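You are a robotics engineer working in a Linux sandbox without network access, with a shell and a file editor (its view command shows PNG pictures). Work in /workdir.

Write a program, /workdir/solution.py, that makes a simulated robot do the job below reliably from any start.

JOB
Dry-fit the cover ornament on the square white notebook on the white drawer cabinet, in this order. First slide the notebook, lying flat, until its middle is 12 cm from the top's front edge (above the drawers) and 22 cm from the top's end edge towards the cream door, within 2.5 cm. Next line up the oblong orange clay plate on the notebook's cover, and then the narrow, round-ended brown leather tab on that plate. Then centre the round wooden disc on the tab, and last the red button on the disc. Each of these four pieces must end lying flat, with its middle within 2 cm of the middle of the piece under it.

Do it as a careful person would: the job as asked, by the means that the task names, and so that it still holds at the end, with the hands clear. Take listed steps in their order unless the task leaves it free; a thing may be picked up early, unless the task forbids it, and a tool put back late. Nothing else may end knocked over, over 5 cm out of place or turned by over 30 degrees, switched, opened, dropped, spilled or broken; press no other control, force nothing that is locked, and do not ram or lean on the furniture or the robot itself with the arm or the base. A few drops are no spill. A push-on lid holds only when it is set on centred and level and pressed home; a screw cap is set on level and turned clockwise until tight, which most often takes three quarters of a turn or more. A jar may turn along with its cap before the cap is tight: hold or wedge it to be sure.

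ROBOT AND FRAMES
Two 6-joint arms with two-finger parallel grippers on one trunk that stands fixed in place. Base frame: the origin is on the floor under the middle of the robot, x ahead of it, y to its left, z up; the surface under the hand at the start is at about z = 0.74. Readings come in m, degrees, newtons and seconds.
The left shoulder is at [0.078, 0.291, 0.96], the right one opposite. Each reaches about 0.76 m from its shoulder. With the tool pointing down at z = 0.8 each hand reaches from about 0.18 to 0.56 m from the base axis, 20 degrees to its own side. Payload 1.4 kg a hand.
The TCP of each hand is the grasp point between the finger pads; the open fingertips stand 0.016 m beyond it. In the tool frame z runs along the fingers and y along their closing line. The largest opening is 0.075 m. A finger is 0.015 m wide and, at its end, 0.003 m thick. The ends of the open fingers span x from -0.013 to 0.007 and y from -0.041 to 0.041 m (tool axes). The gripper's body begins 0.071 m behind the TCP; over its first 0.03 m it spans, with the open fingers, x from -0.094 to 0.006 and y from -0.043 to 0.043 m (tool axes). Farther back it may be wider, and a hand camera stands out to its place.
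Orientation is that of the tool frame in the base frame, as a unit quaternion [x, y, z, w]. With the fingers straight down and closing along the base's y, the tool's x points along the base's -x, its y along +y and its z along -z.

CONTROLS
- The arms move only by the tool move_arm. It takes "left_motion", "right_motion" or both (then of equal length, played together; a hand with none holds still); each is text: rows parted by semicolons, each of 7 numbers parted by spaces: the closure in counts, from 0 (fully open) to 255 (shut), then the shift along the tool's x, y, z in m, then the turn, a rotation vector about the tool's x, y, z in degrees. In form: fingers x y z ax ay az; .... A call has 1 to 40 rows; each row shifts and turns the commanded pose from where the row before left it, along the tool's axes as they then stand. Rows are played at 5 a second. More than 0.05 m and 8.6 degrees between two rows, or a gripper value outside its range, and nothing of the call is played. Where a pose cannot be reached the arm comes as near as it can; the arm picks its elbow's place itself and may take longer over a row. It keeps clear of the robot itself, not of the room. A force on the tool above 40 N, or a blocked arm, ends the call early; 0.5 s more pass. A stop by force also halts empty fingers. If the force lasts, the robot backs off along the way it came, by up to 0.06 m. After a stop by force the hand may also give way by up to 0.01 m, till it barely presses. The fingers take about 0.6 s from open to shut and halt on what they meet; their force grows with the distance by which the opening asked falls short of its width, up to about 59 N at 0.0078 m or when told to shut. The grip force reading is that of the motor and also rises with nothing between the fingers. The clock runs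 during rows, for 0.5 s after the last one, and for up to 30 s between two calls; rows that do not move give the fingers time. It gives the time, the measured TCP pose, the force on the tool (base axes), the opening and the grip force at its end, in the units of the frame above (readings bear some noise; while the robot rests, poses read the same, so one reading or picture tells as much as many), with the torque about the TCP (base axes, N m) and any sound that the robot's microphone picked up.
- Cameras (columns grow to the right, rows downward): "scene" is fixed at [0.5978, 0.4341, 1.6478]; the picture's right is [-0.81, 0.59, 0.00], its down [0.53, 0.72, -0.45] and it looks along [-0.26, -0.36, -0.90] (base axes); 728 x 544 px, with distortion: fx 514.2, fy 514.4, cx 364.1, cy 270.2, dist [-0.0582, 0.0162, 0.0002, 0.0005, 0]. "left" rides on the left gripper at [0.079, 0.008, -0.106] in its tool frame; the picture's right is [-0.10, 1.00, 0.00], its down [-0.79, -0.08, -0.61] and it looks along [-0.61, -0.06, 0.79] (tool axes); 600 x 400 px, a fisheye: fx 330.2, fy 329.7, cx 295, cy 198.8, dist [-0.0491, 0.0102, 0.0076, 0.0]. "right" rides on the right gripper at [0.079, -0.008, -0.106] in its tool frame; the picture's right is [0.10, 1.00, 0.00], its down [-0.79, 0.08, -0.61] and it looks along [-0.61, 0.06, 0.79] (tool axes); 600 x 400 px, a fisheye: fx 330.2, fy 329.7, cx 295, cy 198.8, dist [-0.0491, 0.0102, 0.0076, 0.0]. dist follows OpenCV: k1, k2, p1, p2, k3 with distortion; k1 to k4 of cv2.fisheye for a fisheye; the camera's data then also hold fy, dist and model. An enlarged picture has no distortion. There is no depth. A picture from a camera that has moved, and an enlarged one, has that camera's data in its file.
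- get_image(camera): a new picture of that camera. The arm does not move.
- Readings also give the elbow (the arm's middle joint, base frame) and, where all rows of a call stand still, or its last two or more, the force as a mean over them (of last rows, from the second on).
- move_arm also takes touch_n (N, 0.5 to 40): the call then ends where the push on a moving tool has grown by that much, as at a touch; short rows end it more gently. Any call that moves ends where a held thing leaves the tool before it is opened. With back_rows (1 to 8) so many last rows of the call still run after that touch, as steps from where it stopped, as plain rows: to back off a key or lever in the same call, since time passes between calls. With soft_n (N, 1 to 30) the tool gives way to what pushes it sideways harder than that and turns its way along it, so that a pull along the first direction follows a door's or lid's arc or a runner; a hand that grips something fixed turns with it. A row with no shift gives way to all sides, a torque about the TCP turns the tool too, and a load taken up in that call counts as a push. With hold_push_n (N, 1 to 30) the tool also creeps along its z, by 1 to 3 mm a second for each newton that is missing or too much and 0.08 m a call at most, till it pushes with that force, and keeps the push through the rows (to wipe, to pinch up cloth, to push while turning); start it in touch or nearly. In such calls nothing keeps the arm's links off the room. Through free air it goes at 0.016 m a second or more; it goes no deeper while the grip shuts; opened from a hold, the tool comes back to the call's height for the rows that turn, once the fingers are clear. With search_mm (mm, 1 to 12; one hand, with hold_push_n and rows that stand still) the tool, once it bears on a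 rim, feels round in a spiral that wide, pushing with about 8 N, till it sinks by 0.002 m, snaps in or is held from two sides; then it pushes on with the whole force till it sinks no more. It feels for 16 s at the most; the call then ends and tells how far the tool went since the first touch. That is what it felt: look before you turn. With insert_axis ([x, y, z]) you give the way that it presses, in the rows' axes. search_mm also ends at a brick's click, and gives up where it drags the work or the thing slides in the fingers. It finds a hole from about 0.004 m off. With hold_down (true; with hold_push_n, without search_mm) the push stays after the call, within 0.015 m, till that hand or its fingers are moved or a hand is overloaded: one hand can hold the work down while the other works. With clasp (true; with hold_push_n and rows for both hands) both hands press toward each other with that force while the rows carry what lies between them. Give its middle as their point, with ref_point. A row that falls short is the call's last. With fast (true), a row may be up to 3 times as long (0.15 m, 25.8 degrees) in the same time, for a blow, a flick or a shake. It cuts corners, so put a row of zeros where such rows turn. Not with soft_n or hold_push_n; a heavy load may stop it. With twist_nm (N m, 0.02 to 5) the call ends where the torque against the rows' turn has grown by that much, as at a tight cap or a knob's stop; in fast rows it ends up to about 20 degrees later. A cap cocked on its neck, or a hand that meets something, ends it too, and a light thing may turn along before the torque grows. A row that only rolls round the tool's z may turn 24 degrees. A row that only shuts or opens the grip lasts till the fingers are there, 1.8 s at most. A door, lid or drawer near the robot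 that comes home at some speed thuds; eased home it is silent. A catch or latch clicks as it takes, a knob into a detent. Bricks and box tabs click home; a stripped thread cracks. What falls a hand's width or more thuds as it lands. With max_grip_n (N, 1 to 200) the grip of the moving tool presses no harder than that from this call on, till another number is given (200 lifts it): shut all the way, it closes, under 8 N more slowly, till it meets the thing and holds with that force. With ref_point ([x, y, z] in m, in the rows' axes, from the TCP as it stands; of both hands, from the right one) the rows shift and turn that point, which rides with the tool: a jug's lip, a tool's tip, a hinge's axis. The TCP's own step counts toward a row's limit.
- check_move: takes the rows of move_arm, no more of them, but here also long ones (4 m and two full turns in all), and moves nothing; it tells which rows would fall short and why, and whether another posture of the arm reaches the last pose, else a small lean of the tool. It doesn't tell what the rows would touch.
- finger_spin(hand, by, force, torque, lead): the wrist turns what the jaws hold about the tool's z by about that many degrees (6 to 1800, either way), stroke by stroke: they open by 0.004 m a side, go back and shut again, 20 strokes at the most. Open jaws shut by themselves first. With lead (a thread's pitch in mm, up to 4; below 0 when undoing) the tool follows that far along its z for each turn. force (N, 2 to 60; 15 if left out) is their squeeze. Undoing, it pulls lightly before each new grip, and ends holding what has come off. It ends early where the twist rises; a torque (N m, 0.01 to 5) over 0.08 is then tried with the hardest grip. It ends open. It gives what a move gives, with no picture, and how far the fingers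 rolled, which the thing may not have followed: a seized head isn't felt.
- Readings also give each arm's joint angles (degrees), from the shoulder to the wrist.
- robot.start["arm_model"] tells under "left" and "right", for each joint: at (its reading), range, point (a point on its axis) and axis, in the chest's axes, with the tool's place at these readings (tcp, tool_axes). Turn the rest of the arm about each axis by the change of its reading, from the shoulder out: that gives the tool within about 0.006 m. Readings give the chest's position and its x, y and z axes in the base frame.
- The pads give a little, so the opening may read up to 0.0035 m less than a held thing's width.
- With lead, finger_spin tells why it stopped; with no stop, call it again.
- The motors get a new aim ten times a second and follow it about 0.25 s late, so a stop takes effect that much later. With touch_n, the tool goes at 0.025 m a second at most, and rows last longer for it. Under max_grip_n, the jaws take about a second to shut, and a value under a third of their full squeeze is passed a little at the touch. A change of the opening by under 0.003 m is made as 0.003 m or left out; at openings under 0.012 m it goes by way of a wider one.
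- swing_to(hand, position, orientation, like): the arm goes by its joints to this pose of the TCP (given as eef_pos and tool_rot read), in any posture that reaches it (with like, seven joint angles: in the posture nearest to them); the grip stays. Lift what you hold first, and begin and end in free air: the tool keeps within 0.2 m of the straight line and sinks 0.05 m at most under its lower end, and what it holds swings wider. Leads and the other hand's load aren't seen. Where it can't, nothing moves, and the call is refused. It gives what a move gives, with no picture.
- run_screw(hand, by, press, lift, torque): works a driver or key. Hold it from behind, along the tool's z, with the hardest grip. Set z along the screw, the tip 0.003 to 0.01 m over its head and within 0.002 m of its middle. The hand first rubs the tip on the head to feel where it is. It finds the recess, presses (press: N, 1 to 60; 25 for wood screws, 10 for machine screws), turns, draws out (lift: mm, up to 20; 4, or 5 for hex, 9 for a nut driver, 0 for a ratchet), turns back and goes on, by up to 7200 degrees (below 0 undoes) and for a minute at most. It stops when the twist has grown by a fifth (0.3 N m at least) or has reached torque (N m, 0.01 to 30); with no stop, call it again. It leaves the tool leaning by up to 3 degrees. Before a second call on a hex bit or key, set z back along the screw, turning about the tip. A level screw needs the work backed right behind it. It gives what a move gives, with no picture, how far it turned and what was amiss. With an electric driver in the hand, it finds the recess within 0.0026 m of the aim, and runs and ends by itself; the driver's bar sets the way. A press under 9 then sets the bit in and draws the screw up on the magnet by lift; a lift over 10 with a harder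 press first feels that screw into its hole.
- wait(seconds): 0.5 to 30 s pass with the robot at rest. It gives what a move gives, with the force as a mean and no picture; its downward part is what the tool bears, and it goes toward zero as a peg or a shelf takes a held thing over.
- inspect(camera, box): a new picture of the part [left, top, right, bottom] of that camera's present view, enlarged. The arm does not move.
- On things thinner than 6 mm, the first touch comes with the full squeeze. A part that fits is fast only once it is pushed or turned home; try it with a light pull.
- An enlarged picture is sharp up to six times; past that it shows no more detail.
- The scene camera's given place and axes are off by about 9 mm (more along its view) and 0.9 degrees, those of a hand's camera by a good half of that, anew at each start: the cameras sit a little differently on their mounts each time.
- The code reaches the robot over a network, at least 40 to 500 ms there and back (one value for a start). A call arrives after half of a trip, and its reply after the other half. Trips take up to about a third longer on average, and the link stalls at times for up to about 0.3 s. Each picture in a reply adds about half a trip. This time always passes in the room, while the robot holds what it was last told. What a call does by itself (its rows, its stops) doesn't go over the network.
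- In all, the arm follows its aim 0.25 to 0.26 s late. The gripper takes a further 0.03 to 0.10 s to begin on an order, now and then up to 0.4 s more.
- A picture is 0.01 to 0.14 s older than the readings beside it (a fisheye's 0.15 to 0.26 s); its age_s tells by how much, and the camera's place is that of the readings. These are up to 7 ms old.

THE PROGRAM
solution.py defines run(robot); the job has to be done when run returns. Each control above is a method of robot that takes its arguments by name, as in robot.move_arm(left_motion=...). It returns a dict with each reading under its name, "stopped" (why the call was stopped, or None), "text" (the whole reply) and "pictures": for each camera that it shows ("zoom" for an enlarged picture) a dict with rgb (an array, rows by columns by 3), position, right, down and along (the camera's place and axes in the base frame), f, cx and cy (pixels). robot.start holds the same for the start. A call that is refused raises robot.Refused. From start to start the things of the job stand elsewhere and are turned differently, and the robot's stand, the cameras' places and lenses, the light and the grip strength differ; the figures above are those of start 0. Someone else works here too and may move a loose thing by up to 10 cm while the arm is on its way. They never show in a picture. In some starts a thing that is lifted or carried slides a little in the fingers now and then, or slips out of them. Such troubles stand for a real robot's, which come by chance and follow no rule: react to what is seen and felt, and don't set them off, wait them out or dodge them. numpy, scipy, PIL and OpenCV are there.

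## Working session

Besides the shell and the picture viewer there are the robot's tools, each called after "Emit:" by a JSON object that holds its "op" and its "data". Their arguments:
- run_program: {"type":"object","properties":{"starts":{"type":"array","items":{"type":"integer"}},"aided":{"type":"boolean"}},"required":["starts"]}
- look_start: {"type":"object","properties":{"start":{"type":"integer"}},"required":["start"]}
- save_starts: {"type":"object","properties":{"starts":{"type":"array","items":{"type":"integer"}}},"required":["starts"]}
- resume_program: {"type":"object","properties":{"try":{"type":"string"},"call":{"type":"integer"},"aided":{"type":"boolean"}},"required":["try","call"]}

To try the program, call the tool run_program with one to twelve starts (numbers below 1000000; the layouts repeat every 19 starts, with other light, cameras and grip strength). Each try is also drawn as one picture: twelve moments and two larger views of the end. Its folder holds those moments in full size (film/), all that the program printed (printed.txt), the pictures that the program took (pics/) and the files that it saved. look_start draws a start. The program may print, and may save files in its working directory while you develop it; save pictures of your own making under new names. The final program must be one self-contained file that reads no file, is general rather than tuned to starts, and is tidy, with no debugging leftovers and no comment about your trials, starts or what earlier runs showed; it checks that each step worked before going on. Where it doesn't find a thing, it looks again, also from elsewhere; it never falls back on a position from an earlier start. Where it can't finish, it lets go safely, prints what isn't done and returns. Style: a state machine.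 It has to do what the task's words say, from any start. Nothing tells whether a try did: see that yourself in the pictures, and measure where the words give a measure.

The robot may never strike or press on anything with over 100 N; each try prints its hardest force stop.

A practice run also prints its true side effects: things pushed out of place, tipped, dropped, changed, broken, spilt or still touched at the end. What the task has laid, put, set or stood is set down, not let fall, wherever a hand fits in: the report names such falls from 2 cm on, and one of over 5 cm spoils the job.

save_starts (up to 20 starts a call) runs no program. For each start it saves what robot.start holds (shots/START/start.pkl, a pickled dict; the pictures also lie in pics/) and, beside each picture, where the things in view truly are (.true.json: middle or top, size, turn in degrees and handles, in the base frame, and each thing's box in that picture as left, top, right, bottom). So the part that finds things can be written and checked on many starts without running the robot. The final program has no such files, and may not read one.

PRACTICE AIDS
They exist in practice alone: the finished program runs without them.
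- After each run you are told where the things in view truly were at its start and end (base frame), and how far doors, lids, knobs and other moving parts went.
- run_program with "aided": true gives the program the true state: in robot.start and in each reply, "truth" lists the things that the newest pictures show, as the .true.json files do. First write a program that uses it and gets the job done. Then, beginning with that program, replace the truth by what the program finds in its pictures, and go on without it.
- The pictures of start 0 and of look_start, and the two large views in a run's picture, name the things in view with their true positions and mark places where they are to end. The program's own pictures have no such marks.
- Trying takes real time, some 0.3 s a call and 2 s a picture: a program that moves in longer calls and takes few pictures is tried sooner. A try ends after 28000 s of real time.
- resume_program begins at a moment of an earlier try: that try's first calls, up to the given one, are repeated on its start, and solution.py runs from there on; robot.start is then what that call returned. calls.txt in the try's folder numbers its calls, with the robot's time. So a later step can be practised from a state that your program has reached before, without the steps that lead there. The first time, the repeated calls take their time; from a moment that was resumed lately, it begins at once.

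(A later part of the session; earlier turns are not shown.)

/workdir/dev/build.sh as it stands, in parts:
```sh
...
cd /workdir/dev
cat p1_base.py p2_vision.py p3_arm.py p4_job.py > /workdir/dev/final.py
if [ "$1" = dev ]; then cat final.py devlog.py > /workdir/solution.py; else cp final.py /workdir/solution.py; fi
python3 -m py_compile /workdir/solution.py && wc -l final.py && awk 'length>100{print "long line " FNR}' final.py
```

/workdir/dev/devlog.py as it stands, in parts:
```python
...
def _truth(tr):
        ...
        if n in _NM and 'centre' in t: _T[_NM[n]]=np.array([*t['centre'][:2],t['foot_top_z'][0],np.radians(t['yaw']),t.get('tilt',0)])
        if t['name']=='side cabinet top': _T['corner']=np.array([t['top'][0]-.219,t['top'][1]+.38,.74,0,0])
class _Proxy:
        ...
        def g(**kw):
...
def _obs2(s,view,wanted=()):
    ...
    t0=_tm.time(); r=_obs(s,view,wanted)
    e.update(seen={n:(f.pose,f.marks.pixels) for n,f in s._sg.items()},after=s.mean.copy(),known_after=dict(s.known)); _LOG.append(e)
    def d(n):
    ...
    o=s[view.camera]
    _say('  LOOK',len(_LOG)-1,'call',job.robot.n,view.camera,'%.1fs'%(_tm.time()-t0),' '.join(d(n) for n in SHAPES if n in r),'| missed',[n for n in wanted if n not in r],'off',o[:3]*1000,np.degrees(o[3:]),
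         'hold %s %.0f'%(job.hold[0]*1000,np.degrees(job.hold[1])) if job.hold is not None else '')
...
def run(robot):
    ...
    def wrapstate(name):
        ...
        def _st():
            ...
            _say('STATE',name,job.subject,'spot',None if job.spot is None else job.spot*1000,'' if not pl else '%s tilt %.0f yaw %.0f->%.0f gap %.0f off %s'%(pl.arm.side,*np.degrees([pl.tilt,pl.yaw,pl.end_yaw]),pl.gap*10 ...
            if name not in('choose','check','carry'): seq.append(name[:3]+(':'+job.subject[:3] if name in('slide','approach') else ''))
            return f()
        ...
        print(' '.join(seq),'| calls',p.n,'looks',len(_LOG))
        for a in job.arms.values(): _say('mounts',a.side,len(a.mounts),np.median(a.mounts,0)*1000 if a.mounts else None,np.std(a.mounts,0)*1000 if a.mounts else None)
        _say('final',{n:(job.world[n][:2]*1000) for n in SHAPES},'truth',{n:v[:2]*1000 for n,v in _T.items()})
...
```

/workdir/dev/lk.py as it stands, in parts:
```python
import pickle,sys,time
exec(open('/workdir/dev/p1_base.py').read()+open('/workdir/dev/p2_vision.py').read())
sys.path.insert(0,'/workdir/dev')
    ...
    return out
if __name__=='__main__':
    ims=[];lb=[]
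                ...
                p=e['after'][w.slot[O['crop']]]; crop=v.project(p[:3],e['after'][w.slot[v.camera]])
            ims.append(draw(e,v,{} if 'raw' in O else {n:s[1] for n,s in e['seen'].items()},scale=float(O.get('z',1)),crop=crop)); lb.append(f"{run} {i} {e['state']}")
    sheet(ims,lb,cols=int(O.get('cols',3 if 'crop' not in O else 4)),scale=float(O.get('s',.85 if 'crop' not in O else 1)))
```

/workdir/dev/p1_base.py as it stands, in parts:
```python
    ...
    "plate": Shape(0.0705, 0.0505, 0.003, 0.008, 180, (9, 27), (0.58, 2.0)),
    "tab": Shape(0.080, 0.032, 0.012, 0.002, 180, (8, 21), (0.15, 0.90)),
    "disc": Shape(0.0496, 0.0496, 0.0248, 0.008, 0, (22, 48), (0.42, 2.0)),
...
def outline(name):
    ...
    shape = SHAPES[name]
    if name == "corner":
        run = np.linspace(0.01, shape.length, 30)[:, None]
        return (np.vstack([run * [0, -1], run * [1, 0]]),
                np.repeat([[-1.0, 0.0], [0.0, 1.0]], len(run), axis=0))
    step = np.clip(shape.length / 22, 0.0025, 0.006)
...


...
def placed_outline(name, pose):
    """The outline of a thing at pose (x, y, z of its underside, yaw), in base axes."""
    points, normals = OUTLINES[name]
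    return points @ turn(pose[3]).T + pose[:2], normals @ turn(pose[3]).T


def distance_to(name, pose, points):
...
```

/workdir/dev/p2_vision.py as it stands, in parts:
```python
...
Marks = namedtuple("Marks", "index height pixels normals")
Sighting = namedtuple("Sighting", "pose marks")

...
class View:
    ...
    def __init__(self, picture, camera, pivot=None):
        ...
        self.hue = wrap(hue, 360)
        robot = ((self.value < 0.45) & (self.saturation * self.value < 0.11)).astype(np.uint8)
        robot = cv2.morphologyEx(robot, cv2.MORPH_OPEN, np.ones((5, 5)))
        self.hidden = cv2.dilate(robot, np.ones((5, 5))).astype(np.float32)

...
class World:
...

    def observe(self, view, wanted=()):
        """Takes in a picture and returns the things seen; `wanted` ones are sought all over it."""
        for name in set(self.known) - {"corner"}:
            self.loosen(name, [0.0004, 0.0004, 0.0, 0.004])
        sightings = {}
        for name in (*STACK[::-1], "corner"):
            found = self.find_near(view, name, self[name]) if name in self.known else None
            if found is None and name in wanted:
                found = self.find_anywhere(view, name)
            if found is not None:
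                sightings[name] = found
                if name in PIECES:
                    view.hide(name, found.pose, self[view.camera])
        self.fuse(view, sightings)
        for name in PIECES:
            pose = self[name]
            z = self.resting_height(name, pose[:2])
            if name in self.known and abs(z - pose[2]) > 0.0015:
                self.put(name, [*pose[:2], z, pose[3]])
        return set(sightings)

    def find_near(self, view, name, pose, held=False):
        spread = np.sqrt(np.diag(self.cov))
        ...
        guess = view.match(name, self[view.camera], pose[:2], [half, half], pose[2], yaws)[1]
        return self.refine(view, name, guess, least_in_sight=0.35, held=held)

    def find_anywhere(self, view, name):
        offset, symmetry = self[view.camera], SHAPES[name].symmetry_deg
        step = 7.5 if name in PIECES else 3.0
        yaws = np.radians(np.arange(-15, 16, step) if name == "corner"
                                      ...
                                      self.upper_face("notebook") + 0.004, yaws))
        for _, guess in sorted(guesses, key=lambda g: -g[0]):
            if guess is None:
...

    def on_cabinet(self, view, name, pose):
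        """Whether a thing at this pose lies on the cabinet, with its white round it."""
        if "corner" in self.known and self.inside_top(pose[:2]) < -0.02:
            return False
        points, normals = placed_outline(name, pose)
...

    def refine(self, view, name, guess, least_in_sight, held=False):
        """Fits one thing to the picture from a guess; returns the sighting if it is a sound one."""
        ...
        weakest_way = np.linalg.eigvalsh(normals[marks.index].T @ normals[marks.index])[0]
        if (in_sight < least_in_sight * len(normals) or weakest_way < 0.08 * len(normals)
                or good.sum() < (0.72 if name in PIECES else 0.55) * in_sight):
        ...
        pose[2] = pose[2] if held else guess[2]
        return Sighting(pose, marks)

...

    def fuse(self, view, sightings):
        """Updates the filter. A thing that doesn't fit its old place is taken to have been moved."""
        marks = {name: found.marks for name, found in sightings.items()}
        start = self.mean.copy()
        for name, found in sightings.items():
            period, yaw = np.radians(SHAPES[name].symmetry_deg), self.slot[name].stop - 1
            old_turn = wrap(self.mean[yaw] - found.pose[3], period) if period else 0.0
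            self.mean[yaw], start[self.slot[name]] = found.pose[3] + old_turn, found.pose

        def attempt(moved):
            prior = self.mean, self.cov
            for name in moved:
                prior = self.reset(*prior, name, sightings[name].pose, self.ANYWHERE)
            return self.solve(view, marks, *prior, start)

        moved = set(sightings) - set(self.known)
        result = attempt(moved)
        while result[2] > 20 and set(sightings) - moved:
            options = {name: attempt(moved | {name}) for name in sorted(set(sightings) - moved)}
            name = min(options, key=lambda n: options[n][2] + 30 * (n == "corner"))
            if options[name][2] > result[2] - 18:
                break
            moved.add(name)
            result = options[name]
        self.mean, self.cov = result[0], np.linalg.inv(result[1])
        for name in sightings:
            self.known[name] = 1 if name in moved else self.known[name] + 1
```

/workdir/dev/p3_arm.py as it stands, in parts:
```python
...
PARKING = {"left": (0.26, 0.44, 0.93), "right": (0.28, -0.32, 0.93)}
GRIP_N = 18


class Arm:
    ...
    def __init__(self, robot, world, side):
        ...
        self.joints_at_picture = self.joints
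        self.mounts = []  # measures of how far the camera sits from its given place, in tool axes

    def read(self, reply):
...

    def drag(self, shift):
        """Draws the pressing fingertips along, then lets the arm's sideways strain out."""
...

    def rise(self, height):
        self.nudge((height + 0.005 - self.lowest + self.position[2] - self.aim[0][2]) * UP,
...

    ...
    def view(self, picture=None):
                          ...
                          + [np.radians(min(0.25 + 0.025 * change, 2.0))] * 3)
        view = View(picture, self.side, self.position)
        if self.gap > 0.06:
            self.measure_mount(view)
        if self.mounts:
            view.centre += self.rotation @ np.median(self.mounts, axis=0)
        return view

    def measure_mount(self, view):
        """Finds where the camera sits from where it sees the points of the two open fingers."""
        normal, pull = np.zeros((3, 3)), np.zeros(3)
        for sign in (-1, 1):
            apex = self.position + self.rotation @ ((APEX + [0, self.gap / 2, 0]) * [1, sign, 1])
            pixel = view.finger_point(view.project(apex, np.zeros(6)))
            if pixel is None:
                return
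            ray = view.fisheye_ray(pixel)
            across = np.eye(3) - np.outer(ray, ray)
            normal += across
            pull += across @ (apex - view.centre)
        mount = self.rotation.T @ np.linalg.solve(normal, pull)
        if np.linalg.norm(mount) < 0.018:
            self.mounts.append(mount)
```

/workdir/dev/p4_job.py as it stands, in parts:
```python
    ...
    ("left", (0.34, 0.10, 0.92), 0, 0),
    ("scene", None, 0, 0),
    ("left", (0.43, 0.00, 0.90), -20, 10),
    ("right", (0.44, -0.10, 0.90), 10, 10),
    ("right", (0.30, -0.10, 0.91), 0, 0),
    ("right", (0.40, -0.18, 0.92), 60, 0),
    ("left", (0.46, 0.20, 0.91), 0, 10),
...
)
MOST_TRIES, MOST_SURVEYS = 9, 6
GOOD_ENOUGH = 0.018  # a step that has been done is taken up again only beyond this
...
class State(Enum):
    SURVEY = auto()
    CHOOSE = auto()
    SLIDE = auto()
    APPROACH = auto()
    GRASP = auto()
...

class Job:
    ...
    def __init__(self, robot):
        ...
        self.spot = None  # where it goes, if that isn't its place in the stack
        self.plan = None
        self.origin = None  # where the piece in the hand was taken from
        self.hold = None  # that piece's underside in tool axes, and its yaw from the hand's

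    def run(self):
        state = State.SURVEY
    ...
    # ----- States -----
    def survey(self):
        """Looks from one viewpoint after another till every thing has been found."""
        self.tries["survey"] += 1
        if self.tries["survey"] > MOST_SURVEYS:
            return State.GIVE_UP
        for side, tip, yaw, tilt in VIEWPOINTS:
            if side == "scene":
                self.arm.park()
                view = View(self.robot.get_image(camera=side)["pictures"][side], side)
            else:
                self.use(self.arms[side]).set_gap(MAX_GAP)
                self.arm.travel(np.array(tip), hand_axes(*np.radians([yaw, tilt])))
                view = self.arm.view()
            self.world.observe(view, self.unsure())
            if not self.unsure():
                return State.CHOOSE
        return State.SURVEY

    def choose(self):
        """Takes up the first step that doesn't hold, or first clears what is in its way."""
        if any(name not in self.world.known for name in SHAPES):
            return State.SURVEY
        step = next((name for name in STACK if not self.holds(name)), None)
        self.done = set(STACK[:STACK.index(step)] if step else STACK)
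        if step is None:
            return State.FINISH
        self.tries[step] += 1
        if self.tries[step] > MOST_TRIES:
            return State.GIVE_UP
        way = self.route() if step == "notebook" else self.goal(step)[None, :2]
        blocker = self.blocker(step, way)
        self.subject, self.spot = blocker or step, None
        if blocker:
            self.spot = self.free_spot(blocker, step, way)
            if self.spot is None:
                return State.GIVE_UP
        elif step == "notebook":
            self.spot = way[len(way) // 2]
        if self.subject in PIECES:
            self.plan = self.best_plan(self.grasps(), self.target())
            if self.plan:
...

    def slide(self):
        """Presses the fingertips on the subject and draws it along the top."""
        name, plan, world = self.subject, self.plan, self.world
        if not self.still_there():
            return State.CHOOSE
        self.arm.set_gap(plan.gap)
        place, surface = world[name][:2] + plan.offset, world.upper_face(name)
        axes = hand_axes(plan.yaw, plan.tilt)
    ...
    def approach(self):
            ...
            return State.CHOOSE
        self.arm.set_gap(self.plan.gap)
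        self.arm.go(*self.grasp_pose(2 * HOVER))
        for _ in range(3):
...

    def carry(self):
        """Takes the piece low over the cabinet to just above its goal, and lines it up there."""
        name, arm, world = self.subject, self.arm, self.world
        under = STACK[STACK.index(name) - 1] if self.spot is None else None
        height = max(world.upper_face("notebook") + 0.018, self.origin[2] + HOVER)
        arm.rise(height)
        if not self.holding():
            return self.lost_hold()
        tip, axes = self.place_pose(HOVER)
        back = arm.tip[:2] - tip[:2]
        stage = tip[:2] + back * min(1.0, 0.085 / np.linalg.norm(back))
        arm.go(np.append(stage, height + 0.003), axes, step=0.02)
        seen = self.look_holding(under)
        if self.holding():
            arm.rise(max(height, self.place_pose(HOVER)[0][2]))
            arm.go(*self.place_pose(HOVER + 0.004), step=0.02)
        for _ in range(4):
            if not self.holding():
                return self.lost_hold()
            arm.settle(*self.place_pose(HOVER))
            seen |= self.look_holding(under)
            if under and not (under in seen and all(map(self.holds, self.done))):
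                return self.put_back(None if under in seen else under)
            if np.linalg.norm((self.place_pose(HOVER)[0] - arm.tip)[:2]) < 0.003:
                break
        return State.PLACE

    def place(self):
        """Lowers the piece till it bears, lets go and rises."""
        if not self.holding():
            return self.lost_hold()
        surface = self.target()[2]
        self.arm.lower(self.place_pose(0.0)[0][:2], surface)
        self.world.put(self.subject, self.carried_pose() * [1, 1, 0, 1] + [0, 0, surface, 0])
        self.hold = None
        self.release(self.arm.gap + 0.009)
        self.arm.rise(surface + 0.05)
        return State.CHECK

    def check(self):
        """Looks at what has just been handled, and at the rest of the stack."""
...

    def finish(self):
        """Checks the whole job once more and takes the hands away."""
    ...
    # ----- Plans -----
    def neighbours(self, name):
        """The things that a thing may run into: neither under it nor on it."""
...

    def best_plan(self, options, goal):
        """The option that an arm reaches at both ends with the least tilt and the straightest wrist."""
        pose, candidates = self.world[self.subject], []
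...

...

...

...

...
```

View /tmp/m0.png

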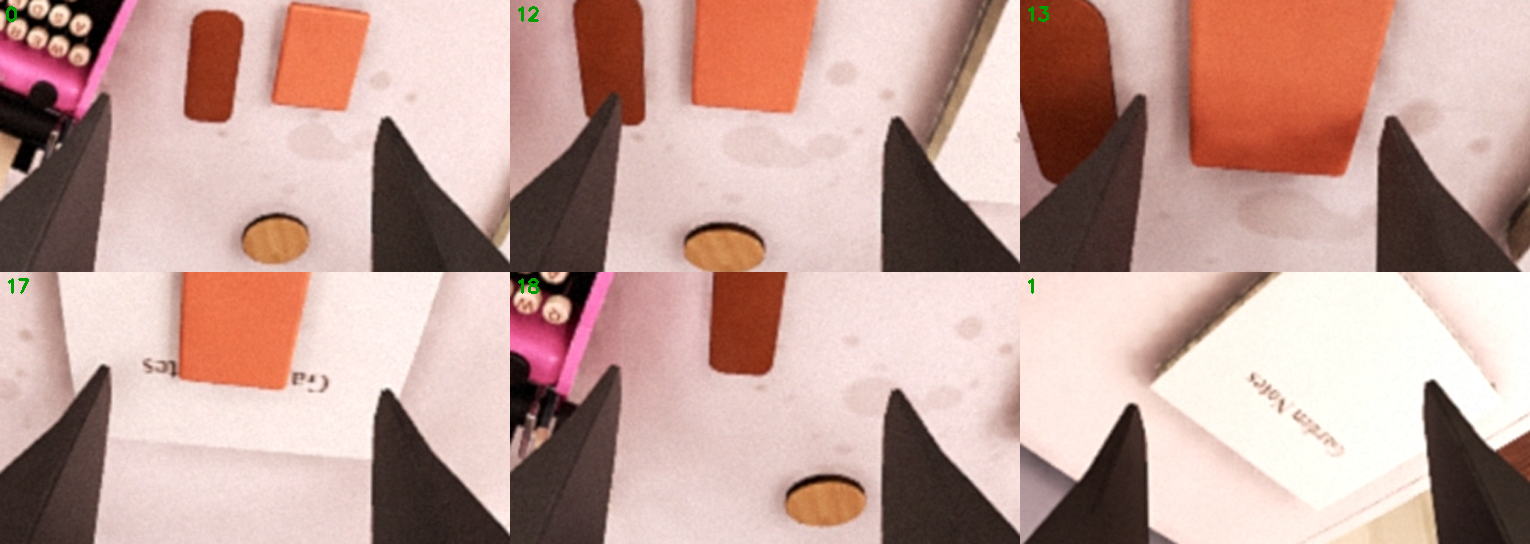

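```bash
cd /workdir/dev; sed -n '1,95p' ../runs/006_start0/dev.txt | grep -E 'drag|bear|rise|STATE slide|lower' | cut -c1-150 | awk '!/lower/ || NR%3==0'; python3 - <<'E'
exec(open('/workdir/dev/lk.py').read().split("if __name__")[0])
L=load('006')
for i in (3,4,6,7,9,10): print(i,L[i]['truth']['notebook'][:2]*1000)
E
python3 lk.py 006:4,5,64,45 z=1.3 cols=2 s=1
```

```text
STATE slide notebook spot [421.6  56.2] left tilt 5 yaw -30->-30 gap 75 off [-0.  0.]
     mv 16 l nudge<lower<slide tip [519.6 139.9 766. ] lag [2.  1.1 6.5] [ 0.1 -1.  -0.1] gap 75.0 F [1.0, -0.2, 1.9]
     mv 19 l nudge<lower<slide tip [519.7 139.7 759.8] lag [2.7 0.4 9.3] [ 0.1 -1.  -0.1] gap 75.0 F [-2.0, 1.1, 2.7]
     mv 22 l nudge<bear<slide tip [519.5 139.6 759.4] lag [ 2.5  0.4 25.8] [-0.  -1.  -0.1] gap 74.9 F [1.8, 0.6, 7.6]
     mv 23 l nudge<drag<slide tip [454.2  58.7 760.3] lag [32.8  4.2 26.6] [-1.  -6.2  0.7] gap 74.6 F [6.7, 0.7, 9.8]
     mv 24 l nudge<drag<slide tip [431.7  45.6 759.4] lag [41.4 -4.9 25.7] [-2.5 -8.1  1.1] gap 74.6 F [7.6, -0.5, 9.6]
     mv 25 l nudge<drag<slide tip [430.7  46.6 758.8] lag [ 48.9 -13.1  25. ] [ -3.9 -10.3   1.2] gap 74.7 F [6.7, -1.1, 8.2]
     mv 26 l nudge<drag<slide tip [424.8  48.1 758.2] lag [ 51.1 -19.8  24.4] [ -4.9 -10.7   1.1] gap 74.9 F [6.5, -2.3, 8.1]
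     mv 27 l nudge<drag<slide tip [424.1  48.7 758.1] lag [ 52.5 -26.1  24.2] [ -5.4 -11.4   0.2] gap 75.0 F [6.9, -3.2, 6.4]
     mv 28 l nudge<drag<slide tip [423.1  50.8 758.1] lag [ 53.  -30.2  24.2] [ -5.8 -11.8  -0.8] gap 75.0 F [5.3, -3.9, 6.8]
     mv 29 l nudge<drag<slide tip [421.1  53.9 757.9] lag [ 51.6 -31.4  24. ] [ -5.9 -11.8  -1.1] gap 75.0 F [5.0, -4.5, 6.5]
     mv 30 l nudge<drag<slide tip [421.4  52.9 759.6] lag [ 2.6 -0.6 26. ] [-0.2 -1.7 -1.1] gap 75.0 F [-4.8, 2.4, 9.2]
     mv 31 l nudge<rise<slide tip [415.   57.2 798.3] lag [-3.2  3.4 -7.2] [ 0.8  0.4 -0.6] gap 75.0 F [-0.2, -0.6, -2.0]
STATE slide notebook spot [422.7  59.1] left tilt 0 yaw -30->-30 gap 75 off [-0.  0.]
     mv 43 l nudge<lower<slide tip [427.7  49.3 765. ] lag [ 1.5 -0.5  4.6] [-0.6 -0.1  0.1] gap 75.0 F [1.5, 0.9, 1.1]
     mv 46 l nudge<lower<slide tip [427.9  49.4 761.1] lag [ 1.6 -0.3  9.7] [-0.6 -0.3  0.1] gap 75.0 F [-0.4, 0.9, 2.5]
     mv 47 l nudge<bear<slide tip [427.9  49.3 760.3] lag [ 1.6 -0.4 25.2] [-0.6 -0.3  0.1] gap 74.9 F [-0.3, 0.5, 8.8]
     mv 48 l nudge<drag<slide tip [428.7  51.2 760. ] lag [ 6.9 -6.6 25. ] [-1.3 -1.5  0.3] gap 74.9 F [2.9, -3.6, 8.3]
     mv 49 l nudge<drag<slide tip [428.7  51.7 759.8] lag [ 12.1 -12.3  24.8] [-2.2 -3.   0.3] gap 74.9 F [3.2, -3.7, 9.3]
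     mv 50 l nudge<drag<slide tip [428.3  52.2 759.9] lag [ 16.9 -17.5  24.9] [-3.1 -4.3  0.2] gap 74.9 F [3.6, -5.5, 9.5]
     mv 51 l nudge<drag<slide tip [428.   52.7 759.8] lag [ 21.4 -22.4  24.8] [-3.8 -5.3  0.1] gap 74.9 F [4.3, -5.4, 8.7]
     mv 52 l nudge<drag<slide tip [427.3  53.3 759.7] lag [ 25.3 -26.6  24.7] [-4.5 -6.2 -0.2] gap 74.9 F [3.7, -5.6, 8.5]
     mv 53 l nudge<drag<slide tip [426.6  53.9 759.7] lag [ 28.5 -30.2  24.7] [-5.1 -7.  -0.7] gap 74.9 F [3.5, -6.3, 8.5]
     mv 54 l nudge<drag<slide tip [426.4  54.4 759.4] lag [ 31.5 -33.2  24.4] [-5.8 -7.9 -0.8] gap 74.7 F [3.2, -5.8, 8.6]
     mv 55 l nudge<drag<slide tip [426.3  55.  759.6] lag [ 34.5 -35.7  24.6] [-6.5 -8.5 -1.1] gap 74.7 F [4.7, -7.1, 8.0]
     mv 56 l nudge<drag<slide tip [428.3  51.2 760.2] lag [ 3.4 -4.1 25.2] [-1.2 -1.   0.1] gap 74.9 F [-5.1, 4.1, 7.5]
     mv 57 l nudge<rise<slide tip [420.2  56.8 797. ] lag [-4.1  1.1 -8.3] [ 0.3  1.2 -0.1] gap 75.0 F [0.8, 0.2, -1.5]
STATE slide notebook spot [420.6  60.1] left tilt 0 yaw -30->-30 gap 75 off [-0.  0.]
     mv 70 l nudge<lower<slide tip [425.1  51.5 763.3] lag [-0.2 -1.   6.6] [-0.7  0.1  0. ] gap 75.0 F [-0.2, 0.0, 1.4]
     mv 73 l nudge<lower<slide tip [424.9  51.7 761.1] lag [-0.4 -0.8 13.4] [-0.6  0.2  0. ] gap 75.0 F [-3.1, 1.5, 4.0]
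     mv 74 l nudge<bear<slide tip [424.8  52.1 760.4] lag [-0.5 -0.5 25.3] [-0.5  0.2  0. ] gap 75.0 F [-4.4, 4.2, 9.7]
     mv 75 l nudge<drag<slide tip [425.6  53.7 760.5] lag [ 5.9 -7.3 25.4] [-1.3 -1.3  0.1] gap 74.9 F [4.1, -3.6, 8.6]
     mv 76 l nudge<drag<slide tip [425.4  54.2 760.3] lag [ 11.9 -13.5  25.3] [-2.4 -3.   0. ] gap 74.9 F [3.5, -4.7, 9.5]
     mv 77 l nudge<drag<slide tip [425.   54.8 760. ] lag [ 17.8 -19.1  25. ] [-3.4 -4.3  0. ] gap 74.9 F [4.5, -5.0, 8.6]
     mv 78 l nudge<drag<slide tip [424.1  55.7 760.1] lag [ 22.7 -23.9  25.1] [-4.2 -5.6 -0.2] gap 74.9 F [4.0, -6.6, 9.1]
     mv 79 l nudge<drag<slide tip [423.5  56.5 760.1] lag [ 27.1 -27.9  25.1] [-5.1 -6.6 -0.7] gap 74.9 F [7.0, -7.0, 8.1]
     mv 80 l nudge<drag<slide tip [423.4  57.1 759.7] lag [ 31.5 -31.4  24.7] [-5.7 -7.4 -1. ] gap 74.7 F [3.7, -5.9, 8.3]
     mv 81 l nudge<drag<slide tip [422.8  57.3 759.5] lag [ 35.2 -34.6  24.5] [-6.3 -8.4 -1.1] gap 74.7 F [4.0, -7.8, 8.0]
     mv 82 l nudge<drag<slide tip [422.5  57.6 759.4] lag [ 38.8 -37.6  24.4] [-6.9 -9.2 -1.4] gap 74.7 F [5.1, -6.5, 8.4]
     mv 83 l nudge<drag<slide tip [425.1  54.2 760.4] lag [ 1.8 -3.8 25.3] [-1.1 -0.7 -0.3] gap 74.9 F [-5.1, 3.0, 8.8]
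     mv 84 l nudge<rise<slide tip [418.6  59.9 797.6] lag [-4.1  1.5 -7.8] [ 0.3  1.4 -0.2] gap 75.0 F [0.5, -1.4, -2.8]
3 [512. 142.]
4 [423.  51.]
6 [423.  51.]
7 [423.  51.]
9 [423.  51.]
10 [423.  51.]
```

View /tmp/m0.png

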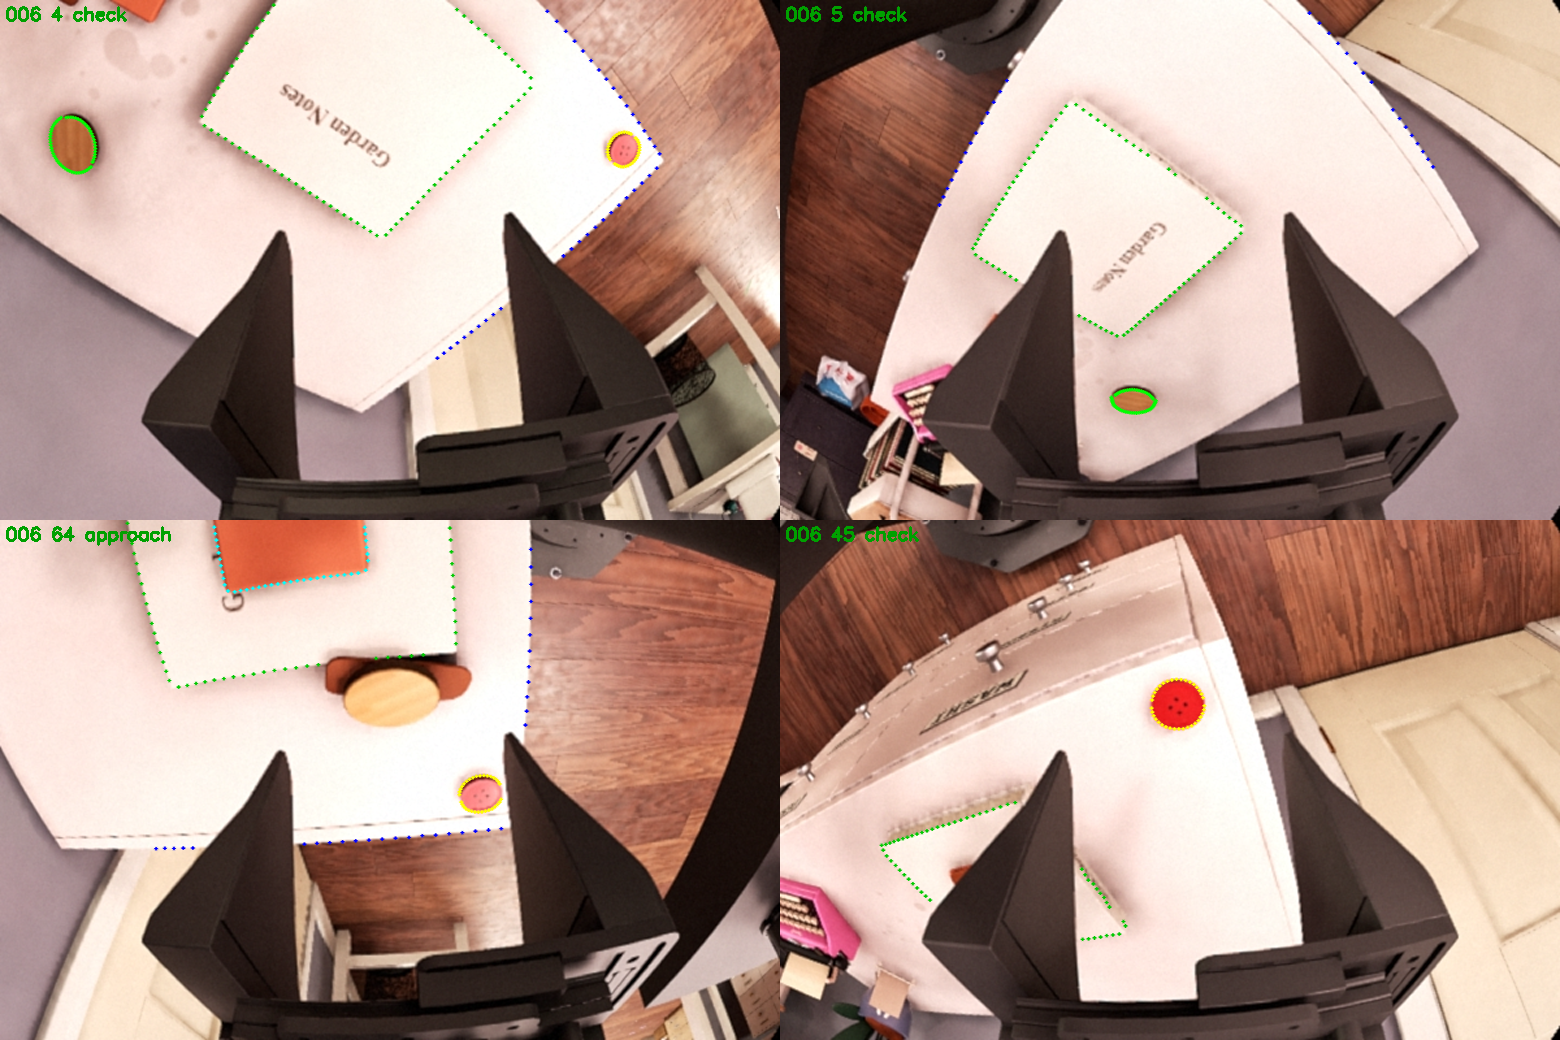

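```bash
cd /workdir/dev; cat > ed.py <<'E'
def edit(path, *pairs):
    s=open(path).read()
    for a,b in zip(pairs[::2],pairs[1::2]):
        assert s.count(a)==1,(s.count(a),a)
        s=s.replace(a,b)
    open(path,'w').write(s)
def between(path,a,b,new):
    s=open(path).read()
    assert s.count(a)==1,(s.count(a),a)
    i=s.index(a); j=s.index(b,i+len(a)) if b else len(s)
    open(path,'w').write(s[:i]+new+s[j:])
E
python3 - <<'E'
from ed import *
edit('p1_base.py','''    points, normals = OUTLINES[name]
    return points @ turn(pose[3]).T + pose[:2], normals @ turn(pose[3]).T
''','''    points, normals = OUTLINES[name]
    turned = turn(pose[3] if SHAPES[name].symmetry_deg else 0.0).T
    return points @ turned + pose[:2], normals @ turned
''','(8, 21), (0.15, 0.90)','(8, 21), (0.10, 0.90)')
edit('p2_vision.py',
'''Sighting = namedtuple("Sighting", "pose marks")''','''# A sighting is `sure` if it shows so much of a thing that it counts against what was known before.
Sighting = namedtuple("Sighting", "pose marks sure")''',
'''        robot = ((self.value < 0.45) & (self.saturation * self.value < 0.11)).astype(np.uint8)
''','''        robot = ((self.value < 0.45) & (self.saturation * self.value < 0.11)
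                 & (self.saturation < 0.6)).astype(np.uint8)
''')
between('p2_vision.py','    def observe(self, view','    def find_near','''    def observe(self, view, wanted=()):
        """Takes in a picture and returns the things seen; `wanted` ones are sought all over it."""
        for name in set(self.known) - {"corner"}:
            self.loosen(name, [0.0004, 0.0004, 0.0, 0.004])
        sightings = {}
        for name in (*STACK[::-1], "corner"):
            found = self.find_near(view, name, self[name]) if name in self.known else None
            if name in wanted and not (found and found.sure):
                found = self.find_anywhere(view, name) or found
            if found:
                sightings[name] = found
            if name in PIECES and (found or name in self.known):
                view.hide(name, found.pose if found else self[name], self[view.camera])
        seen = self.fuse(view, sightings)
        for name in PIECES:
            pose = self[name]
            z = self.resting_height(name, pose[:2])
            if name in self.known and abs(z - pose[2]) > 0.0015:
                self.put(name, [*pose[:2], z, pose[3]], sigma=0.004)
        return seen

''')
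between('p2_vision.py','        return self.refine(view, name, guess, least_in_sight=0.35','\n\n    def find_anywhere','        return self.refine(view, name, guess, held)')
between('p2_vision.py','        for _, guess in sorted(guesses','    def on_cabinet','''        for score, guess in sorted(guesses, key=lambda g: -g[0]):
            if score > 0:
                place, z = self.landing(name, view.eye(offset), guess)
                guess = view.match(name, offset, place, [0.012, 0.012], z, yaws)[1]
                found = self.refine(view, name, guess)
                if found and found.sure and self.on_cabinet(view, name, found.pose):
                    return found
        return None

    def landing(self, name, eye, pose):
        """Where a thing comes to rest on its line of sight from `eye`: its place and its height."""
        line = pose[:3] + SHAPES[name].height * UP - eye
        for z in sorted({TOP_Z, *(self.upper_face(n) for n in self.known)}, reverse=True):
            place = (eye + line * (z + SHAPES[name].height - eye[2]) / line[2])[:2]
            if self.resting_height(name, place) >= z:
                break
        return place, self.resting_height(name, place)

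''')
edit('p2_vision.py','''        if "corner" in self.known and self.inside_top(pose[:2]) < -0.02:
''','''        if name == "corner":
            return True
        if "corner" in self.known and self.inside_top(pose[:2]) < -0.02:
''','def refine(self, view, name, guess, least_in_sight, held=False):','def refine(self, view, name, guess, held=False):',
'''(in_sight < least_in_sight * len(normals) or''','''(in_sight < 0.35 * len(normals) or''',
'''        return Sighting(pose, marks)''','''        return Sighting(pose, marks, good.sum() >= (0.5 if name == "corner" else 0.66) * len(normals))''')
between('p2_vision.py','    def fuse(self',None,'''    def fuse(self, view, sightings):
        """Updates the filter and returns the sightings that it took. Where one doesn't fit, the
        thing is taken to have been moved if the sighting is sure; if not, that is dropped."""
        start = self.mean.copy()
        for name, found in sightings.items():
            period, yaw = np.radians(SHAPES[name].symmetry_deg), self.slot[name].stop - 1
            old_turn = wrap(self.mean[yaw] - found.pose[3], period) if period else 0.0
            self.mean[yaw], start[self.slot[name]] = found.pose[3] + old_turn, found.pose

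        def taken(odd):
            return {name for name, found in sightings.items() if found.sure or name not in odd}

        def attempt(odd):
            prior = self.mean, self.cov
            for name in odd & taken(odd):
                prior = self.reset(*prior, name, sightings[name].pose, self.ANYWHERE)
            marks = {name: sightings[name].marks for name in sorted(taken(odd))}
            return self.solve(view, marks, *prior, start)

        odd = set(sightings) - set(self.known)
        result = attempt(odd)
        while result[2] > 20 and set(sightings) - odd:
            options = {name: attempt(odd | {name}) for name in sorted(set(sightings) - odd)}
            name = min(options, key=lambda n: options[n][2] + 8 * sightings[n].sure
                       + 30 * (n == "corner" and sightings[n].sure))
            if options[name][2] > result[2] - 18:
                break
            odd.add(name)
            result = options[name]
        self.mean, self.cov = result[0], np.linalg.inv(result[1])
        for name in taken(odd):
            self.known[name] = 1 if name in odd else self.known[name] + 1
        return taken(odd)


''')
between('p3_arm.py','    def drag(self','    def rise','''    def strain(self):
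        """How far the aim of the fingertips lies from them, sideways."""
        return (self.aim[0] - self.position + (self.aim[1] - self.rotation) @ TIP)[:2]

    def drag(self, shift):
        """Draws the pressing fingertips along, then lets the arm's sideways strain out."""
        frame = turn(self.bearing(self.tip))
        give = frame @ np.diag([3.0, 1.0]) @ frame.T  # the arm gives most along its reach
        way = shift / np.linalg.norm(shift)
        goal = self.tip[:2] + shift + FLEX * way
        for _ in range(16):
            rest = goal - self.tip[:2]
            if rest @ way < 0.003 or np.linalg.norm(self.strain()) > 0.09:
                break
            pull = max(np.linalg.norm(np.linalg.solve(give, self.strain())), 0.01)
            step = np.clip(np.linalg.norm(rest), 0.008, 0.03)
            ahead = (pull * give + step * np.eye(2)) @ rest / np.linalg.norm(rest)
            if not self.nudge([*(ahead - self.strain()), 0.0], step=0.012):
                break
        self.nudge([*-self.strain(), 0.0], step=0.02)

    def ease(self):
        """Takes the hand just off what it rests on, so that opening fingers drag nothing along."""
        self.bear(-0.002)
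        resting = self.lowest
        for _ in range(7):
            self.nudge(0.002 * UP)
            if self.lowest > resting + 0.0009:
                break

''')
between('p3_arm.py','        view = View(picture, self.side',None,'''        view = View(picture, self.side, self.position)
        if self.mount is None:
            self.world.loosen(self.side, [0.005] * 3 + [0.0] * 3)
        if self.gap > MAX_GAP - 0.001:
            self.measure_mount(view)
        if self.mount is not None:
            view.centre += self.rotation @ self.mount
        return view

    def measure_mount(self, view):
        """Finds how the camera sits from where it sees the points of the two open fingers."""
        normal, pull = np.zeros((3, 3)), np.zeros(3)
        for sign, rays in self.finger_rays.items():
            apex = (APEX + [0.0, MAX_GAP / 2, 0.0]) * [1, sign, 1]
            pixel = view.finger_point(view.project(self.position + self.rotation @ apex, np.zeros(6)))
            if pixel is not None:
                rays.append(self.rotation.T @ view.fisheye_ray(pixel))
            if rays:
                ray = np.median(rays, axis=0)
                across = np.eye(3) - np.outer(ray, ray) / (ray @ ray)
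                normal += across
                pull += across @ (apex - self.rotation.T @ (view.centre - self.position))
        if all(self.finger_rays.values()):
            self.mount = np.linalg.solve(normal, pull)


''')
edit('p3_arm.py','''        self.mounts = []  # measures of how far the camera sits from its given place, in tool axes
''','''        self.finger_rays = {-1: [], 1: []}  # from the camera to each finger's point, in tool axes
        self.mount = None  # how far the camera sits from its given place, in tool axes
        self.view(robot.start["pictures"][side])
''','GRIP_N = 18\n','GRIP_N = 18\nFLEX = 0.005  # how far dragging fingertips lag behind their reading\n')

edit('p4_job.py','''    CHOOSE = auto()
''','''    CHOOSE = auto()
    INSPECT = auto()
''','''        self.plan = None
''','''        self.plan = None
        self.inspected = None  # the subject and the arm, if that arm has just had a close look
''','MOST_TRIES, MOST_SURVEYS = 9, 6','MOST_TRIES, MOST_SURVEYS, MOST_INSPECTIONS = 9, 6, 45',
'''    ("scene", None, 0, 0),
    ("left", (0.43, 0.00, 0.90), -20, 10),
    ("right", (0.44, -0.10, 0.90), 10, 10),
    ("right", (0.30, -0.10, 0.91), 0, 0),
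''','''    ("right", (0.42, -0.04, 0.90), 20, 10),
    ("scene", None, 0, 0),
    ("right", (0.30, -0.10, 0.91), 0, 0),
    ("right", (0.44, -0.14, 0.90), 0, 10),
    ("left", (0.43, 0.00, 0.90), -20, 10),
''')
between('p4_job.py','    def survey(self)','    def slide(self)','''    def survey(self):
        """Looks from one viewpoint after another till every thing has been found."""
        self.tries["survey"] += 1
        if self.tries["survey"] > MOST_SURVEYS:
            return State.GIVE_UP
        for side, tip, yaw, tilt in VIEWPOINTS:
            arm = self.arms.get(side)
            if arm and (self.unsure() or arm.mount is None):
                self.use(arm).set_gap(MAX_GAP)
                arm.travel(np.array(tip), hand_axes(*np.radians([yaw, tilt])))
                self.world.observe(arm.view(), self.unsure())
            elif self.unsure():
                self.arm.park()
                picture = self.robot.get_image(camera=side)["pictures"][side]
                self.world.observe(View(picture, side), self.unsure())
        return State.CHOOSE

    def choose(self):
        """Takes up the first step that doesn't hold. Nothing is touched without a close look."""
        inspected, self.inspected = self.inspected, None
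        if any(name not in self.world.known for name in SHAPES):
            return State.SURVEY
        step = next((name for name in STACK if not self.holds(name)), None)
        self.done = set(STACK[:STACK.index(step)] if step else STACK)
        if step is None:
            return State.FINISH
        action = self.prepare(step)
        if action is State.GIVE_UP or self.tries[step] >= MOST_TRIES:
            return State.GIVE_UP
        if inspected != (self.subject, self.plan.arm):
            return State.INSPECT
        self.tries[step] += 1
        return action

    def inspect(self):
        """Brings the planned hand over the subject and looks at it."""
        self.tries["inspect"] += 1
        if self.tries["inspect"] > MOST_INSPECTIONS:
            return State.GIVE_UP
        self.use(self.plan.arm)
        if self.overlook(self.plan.yaw, []):
            self.inspected = self.subject, self.arm
        return State.CHOOSE

''')
edit('p4_job.py','''        if not self.still_there():
            return State.CHOOSE
        self.arm.set_gap(plan.gap)
''','''        self.arm.set_gap(plan.gap)
''','''        if not self.still_there():
            return State.CHOOSE
        self.arm.set_gap(self.plan.gap)
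''','''        self.arm.set_gap(self.plan.gap)
''')
between('p4_job.py','    def carry(self)','    def finish(self)','''    def carry(self):
        """Takes the piece low over the cabinet to just above its target, and lines it up there."""
        arm, world = self.arm, self.world
        under = STACK[STACK.index(self.subject) - 1] if self.spot is None else None
        height = max(world.upper_face("notebook") + 0.018, self.origin[2] + HOVER,
                     self.target()[2] + 0.006)
        arm.rise(height)
        seen = set()
        for pose in self.carrying_poses(height, lambda: under in seen or under is None):
            if not self.holding():
                return self.lost_hold()
            arm.go(*pose, step=0.02)
            seen |= self.look_holding(under)
        for _ in range(4):
            if not self.holding():
                return self.lost_hold()
            if under and not (under in seen and all(map(self.holds, self.done))):
                return self.put_back(None if under in seen else under)
            arm.settle(*self.place_pose(HOVER))
            self.look_holding(under)
            if np.linalg.norm((self.place_pose(HOVER)[0] - arm.tip)[:2]) < 0.003:
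                break
        return State.PLACE

    def place(self):
        """Lowers the piece till it bears, lets go and rises."""
        if not self.holding():
            return self.lost_hold()
        surface = self.target()[2]
        self.arm.lower(self.place_pose(0.0)[0][:2], surface)
        for name in self.done & set(PIECES):
            self.world.loosen(name, [0.002, 0.002, 0.0, 0.03])
        pose = self.carried_pose()
        self.world.put(self.subject, [*pose[:2], surface, pose[3]], sigma=0.006)
        self.release(self.arm.gap + 0.012)
        self.arm.rise(surface + 0.05)
        return State.CHECK

    def check(self):
        """Looks at what has just been handled, and at the rest of the stack."""
        if self.subject != "notebook":
            self.overlook(self.arm.yaw, self.done)
        elif self.subject not in self.measure_notebook([self.subject]):
            self.world.forget(self.subject)
        return State.CHOOSE

''')
between('p4_job.py','    def overlook(self','    def has_moved','''    def overlook(self, yaw, others):
        """Looks at the subject from a hand's breadth above it; if that fails, it counts as lost."""
        name, world = self.subject, self.world
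        self.arm.set_gap(MAX_GAP)
        for twist, distance in ((0.0, 0.09), (-0.45, 0.11)):
            axes = hand_axes(yaw + twist, self.plan.tilt)
            spot = np.append(world[name][:2] - 0.03 * heading(yaw + twist), world.upper_face(name))
            self.arm.travel(spot - distance * axes[:, 2], axes)
            if name in world.observe(self.arm.view(), [name, *others]):
                return True
        if not world.riders(name):
            world.forget(name)
        return name in world.known

''')
edit('p4_job.py','''    def neighbours(self''','''    def prepare(self, step):
        """Sets subject, spot and plan for a step, or for clearing its way; returns the next move."""
        way = self.route() if step == "notebook" else self.goal(step)[None, :2]
        blocker = self.blocker(step, way)
        self.subject, self.spot, self.plan = blocker or step, None, None
        if blocker:
            self.spot = self.free_spot(blocker, step, way)
        elif step == "notebook":
            self.spot = way[len(way) // 2]
        if self.subject in PIECES:
            if not blocker or self.spot is not None:
                self.plan = self.best_plan(self.grasps())
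            if self.plan:
                return State.APPROACH
            if self.world[self.subject][2] < TOP_Z + 0.005:
                self.spot = self.free_spot(self.subject, step, way, drawn=True)
        if self.spot is not None:
            self.plan = self.best_plan(self.presses())
        return State.SLIDE if self.plan else State.GIVE_UP

    def neighbours(self''','''    def best_plan(self, options, goal):''','''    def best_plan(self, options):''','''        pose, candidates = self.world[self.subject], []''','''        pose, goal, candidates = self.world[self.subject], self.target(), []''',
'((0.13, -0.21), 45)','((0.12, -0.24), 45)',
'''    def carried_pose(self):''','''    def carrying_poses(self, height, target_seen):
        """The way to the target: beside it, where the camera sees it past the fingers, then over it."""
        tip, axes = self.place_pose(HOVER)
        sideways = heading(self.plan.end_yaw + np.pi / 2)
        sideways *= np.sign(sideways @ (self.arm.tip - tip)[:2])
        if np.linalg.norm((self.arm.tip - tip)[:2]) > 0.08:
            yield np.append(tip[:2] + 0.07 * sideways + 0.01 * heading(self.plan.end_yaw),
                            height + 0.003), axes
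        self.arm.rise(max(height, tip[2] + 0.003))
        yield self.place_pose(max(HOVER + 0.006, height - self.target()[2]))
        if not target_seen():
            yield self.place_pose(0.045)

    def carried_pose(self):''',
'''        """Takes the hand's weight off first, so that the opening fingers drag nothing along."""
        self.arm.bear(0.001)
''','''        self.hold = None
        self.arm.ease()
''')
edit('devlog.py',"len(a.mounts),np.median(a.mounts,0)*1000 if a.mounts else None,np.std(a.mounts,0)*1000 if a.mounts else None)","[len(r) for r in a.finger_rays.values()],None if a.mount is None else a.mount*1000)",
"not in('choose','check','carry')","not in('choose','check','carry','inspect','grasp')",
"for n,f in s._sg.items()},after","for n,f in s._sg.items() if n in r},after",
"'| missed',","'| drop',[n for n in s._sg if n not in r],'missed',",
"top'][0]-.219","top'][0]-.2175")
E
./build.sh dev; cat > replay.py <<'E'
exec(open('/workdir/dev/lk.py').read().split("if __name__")[0])
_f=World.fuse
def f2(s,v,sg): s._sg=sg; return _f(s,v,sg)
World.fuse=f2
def replay(e,verbose=True,label=''):
    v,w=mk(e); h=''
    if e['held']:
        n,p=e['held']; f=w.find_near(v,n,p,held=True); h=f'held {n} '+(f'{len(f.marks.index)} {(f.pose-p)[:3]*1000}' if f else 'MISS')
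        v.hide(n,p,w[v.camera])
    r=w.observe(v,e['wanted'])
    def d(n):
        x='%s%d%s'%(n[:3],len(w._sg[n].marks.index),'*' if w.known.get(n)==1 else '')
        u=w[n]-e['truth'][n][:4] if n in e['truth'] else w[n]
        return x+'[%.0f,%.0f]'%(u[0]*1000,u[1]*1000)
    if verbose: print(label,e['state'][:4],v.camera[0],' '.join(d(n) for n in SHAPES if n in r),'| drop',[n[:3] for n in w._sg if n not in r],'miss',[n[:3] for n in e['wanted'] if n not in r],h)
    return v,w,r
if __name__=='__main__':
    ims=[];lb=[]
    for a in sys.argv[1:]:
        run,idx=a.split(':'); L=load(run)
        for i in (map(int,idx.split(',')) if idx else range(len(L))):
            v,w,r=replay(L[i],label=i); ims.append(draw(L[i],v,{n:w._sg[n].marks.pixels for n in r})); lb.append(f'{run} {i}')
    sheet(ims[:12],lb,cols=3,scale=.85)
E
python3 replay.py 006:0,1,2,15,20,21,22,23,26,27,30,36,37,38,40,41,42,46,48,50,55,56,57,59,60,64
```

```text
1294 final.py
long line 303
long line 485
long line 706
long line 771
long line 937
long line 1038
long line 1054
long line 1130
long line 1141
long line 1168
long line 1176
long line 1252
0 surv r pla70*[4,0] tab54*[2,-2] dis57*[2,-6] | drop [] miss ['not', 'but', 'cor'] 
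1 surv l not92*[4,-4] dis59[4,-1] but36[2,-3] cor42*[7,-4] | drop [] miss [] 
2 surv l not95[5,-4] dis57[4,-3] cor22[9,-4] | drop [] miss [] 
15 carr r not57[2,2] tab54[3,-1] | drop [] miss [] held plate 46 [ 0.7 -0.  -1.2]
20 carr r pla70[5,2] | drop ['not'] miss [] held tab 30 [ 0. -0. -0.]
21 carr r not69[3,1] pla39*[5,0] dis59[1,-0] but13[4,6] | drop [] miss [] held tab MISS
22 carr r not70[3,1] dis59[0,-0] | drop ['pla'] miss ['pla'] held tab MISS
23 chec r not86[3,1] tab49[4,1] dis23[0,1] but36[5,5] | drop ['pla'] miss ['pla'] 
26 carr r pla47*[4,5] tab49[4,1] | drop ['not', 'cor'] miss [] held disc 42 [-1.4 -1.5  1.5]
27 carr r but36[6,6] cor37[11,4] | drop ['pla', 'not'] miss ['tab'] held disc 43 [ 2.6  2.6 -2.6]
30 chec r tab34[5,-1] dis60[-2,-1] | drop [] miss ['pla'] 
36 carr r not49[4,0] tab50[5,0] cor21[11,4] | drop [] miss [] held disc 43 [-0.1 -0.1  0.1]
37 carr r not73[4,0] but36[6,5] cor37[11,4] | drop ['pla'] miss ['tab'] held disc 44 [-0.2 -0.2  0.2]
38 chec r not98[4,-1] dis58[2,-2] but36[6,5] | drop [] miss ['tab', 'pla'] 
40 appr l not67[3,0] dis58[2,0] but36[6,2] | drop [] miss [] 
41 carr l not55[4,1] tab21[3,-0] | drop [] miss ['dis'] held button 29 [ 0.7 -0.5 -1.2]
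42 carr l not73[3,1] tab18[3,0] | drop ['dis'] miss ['dis'] held button 23 [-0.1  0.1  0.3]
46 surv r not104[4,0] dis60*[3,-2] but25[6,-4] | drop ['tab'] miss [] 
48 appr l dis50[3,-1] but36[7,-6] | drop ['not'] miss [] 
50 carr l not73[5,-1] pla24[5,-3] | drop ['dis'] miss ['dis'] held button 28 [-0.1  0.   0.1]
55 surv r not103[4,-0] dis59*[2,-2] but23[6,-5] | drop [] miss [] 
56 slid l not94[4,1] dis60*[4,0] cor22[10,3] | drop ['tab'] miss [] 
57 chec l not72[4,-2] but36[6,-3] | drop [] miss ['dis', 'tab', 'pla'] 
59 surv r not104[4,-2] but23[6,-3] | drop ['pla'] miss ['dis'] 
60 surv l not71[4,-1] pla38[4,-1] but36[5,0] cor40[9,2] | drop [] miss ['dis'] 
64 appr l not45[4,-1] but33[4,1] cor33[9,2] | drop [] miss ['dis'] 
```

```bash
cd /workdir/dev; cat > /tmp/dbg3.py <<'E'
exec(open('/workdir/dev/replay.py').read().split("if __name__")[0])
run=sys.argv[1]; L=load(run)
ims=[];lb=[]
for i in map(int,sys.argv[2].split(',')):
    e=L[i]; v,w,r=replay(e,label=i); sg=w._sg
    v0,w0=mk(e)
    st=w0.mean.copy()
    for n,f in sg.items():
        p=np.radians(SHAPES[n].symmetry_deg); y=w0.slot[n].stop-1
        w0.mean[y]=f.pose[3]+(wrap(w0.mean[y]-f.pose[3],p) if p else 0); st[w0.slot[n]]=f.pose
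    x,inf,c=w0.solve(v,{n:f.marks for n,f in sg.items()},w0.mean,w0.cov,st)
    cam=w0.slot[v.camera]
    print('   joint cost %.0f'%c,'cam change',(x-w0.mean)[cam]*1000,'sig',np.sqrt(np.diag(w0.cov))[cam]*1000)
    for n,f in sg.items():
        m=v.misfit(n,f.marks,x[w0.slot[n]],x[cam]); print('     ',n,'mean %.1f rms %.1f'%(m.mean(),np.sqrt((m**2).mean())),'shift',(x-w0.mean)[w0.slot[n]]*1000,'z',w0[n][2].round(4))
    out=draw(e,v,{n:f.marks.pixels for n,f in sg.items()},scale=2)
    for n,f in sg.items():
        pts=placed_outline(n,x[w0.slot[n]])[0][f.marks.index]
        for u in v.project(np.column_stack([pts,x[w0.slot[n]][2]+f.marks.height]),x[cam]): cv2.circle(out,(int((u[0]*2+.5)*16),int((u[1]*2+.5)*16)),14,(0,0,0),-1,cv2.LINE_AA,4)
    ims.append(out[:520,200:1000]); lb.append(i)
sheet(ims,lb,cols=2)
E
python3 /tmp/dbg3.py 006 20,22,37,42,48,26
```

```text
Traceback (most recent call last):
  File "/tmp/dbg3.py", line 1, in <module>
    exec(open('/workdir/dev/replay.py').read().split("if __name__")[0])
    ~~~~^^^^^^^^^^^^^^^^^^^^^^^^^^^^^^^^^^^^^^^^^^^^^^^^^^^^^^^^^^^^^^^
  File "<string>", line 1
    exec(open('/workdir/dev/lk.py').read().split("
                                                 ^
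SyntaxError: unterminated string literal (detected at line 1)
```

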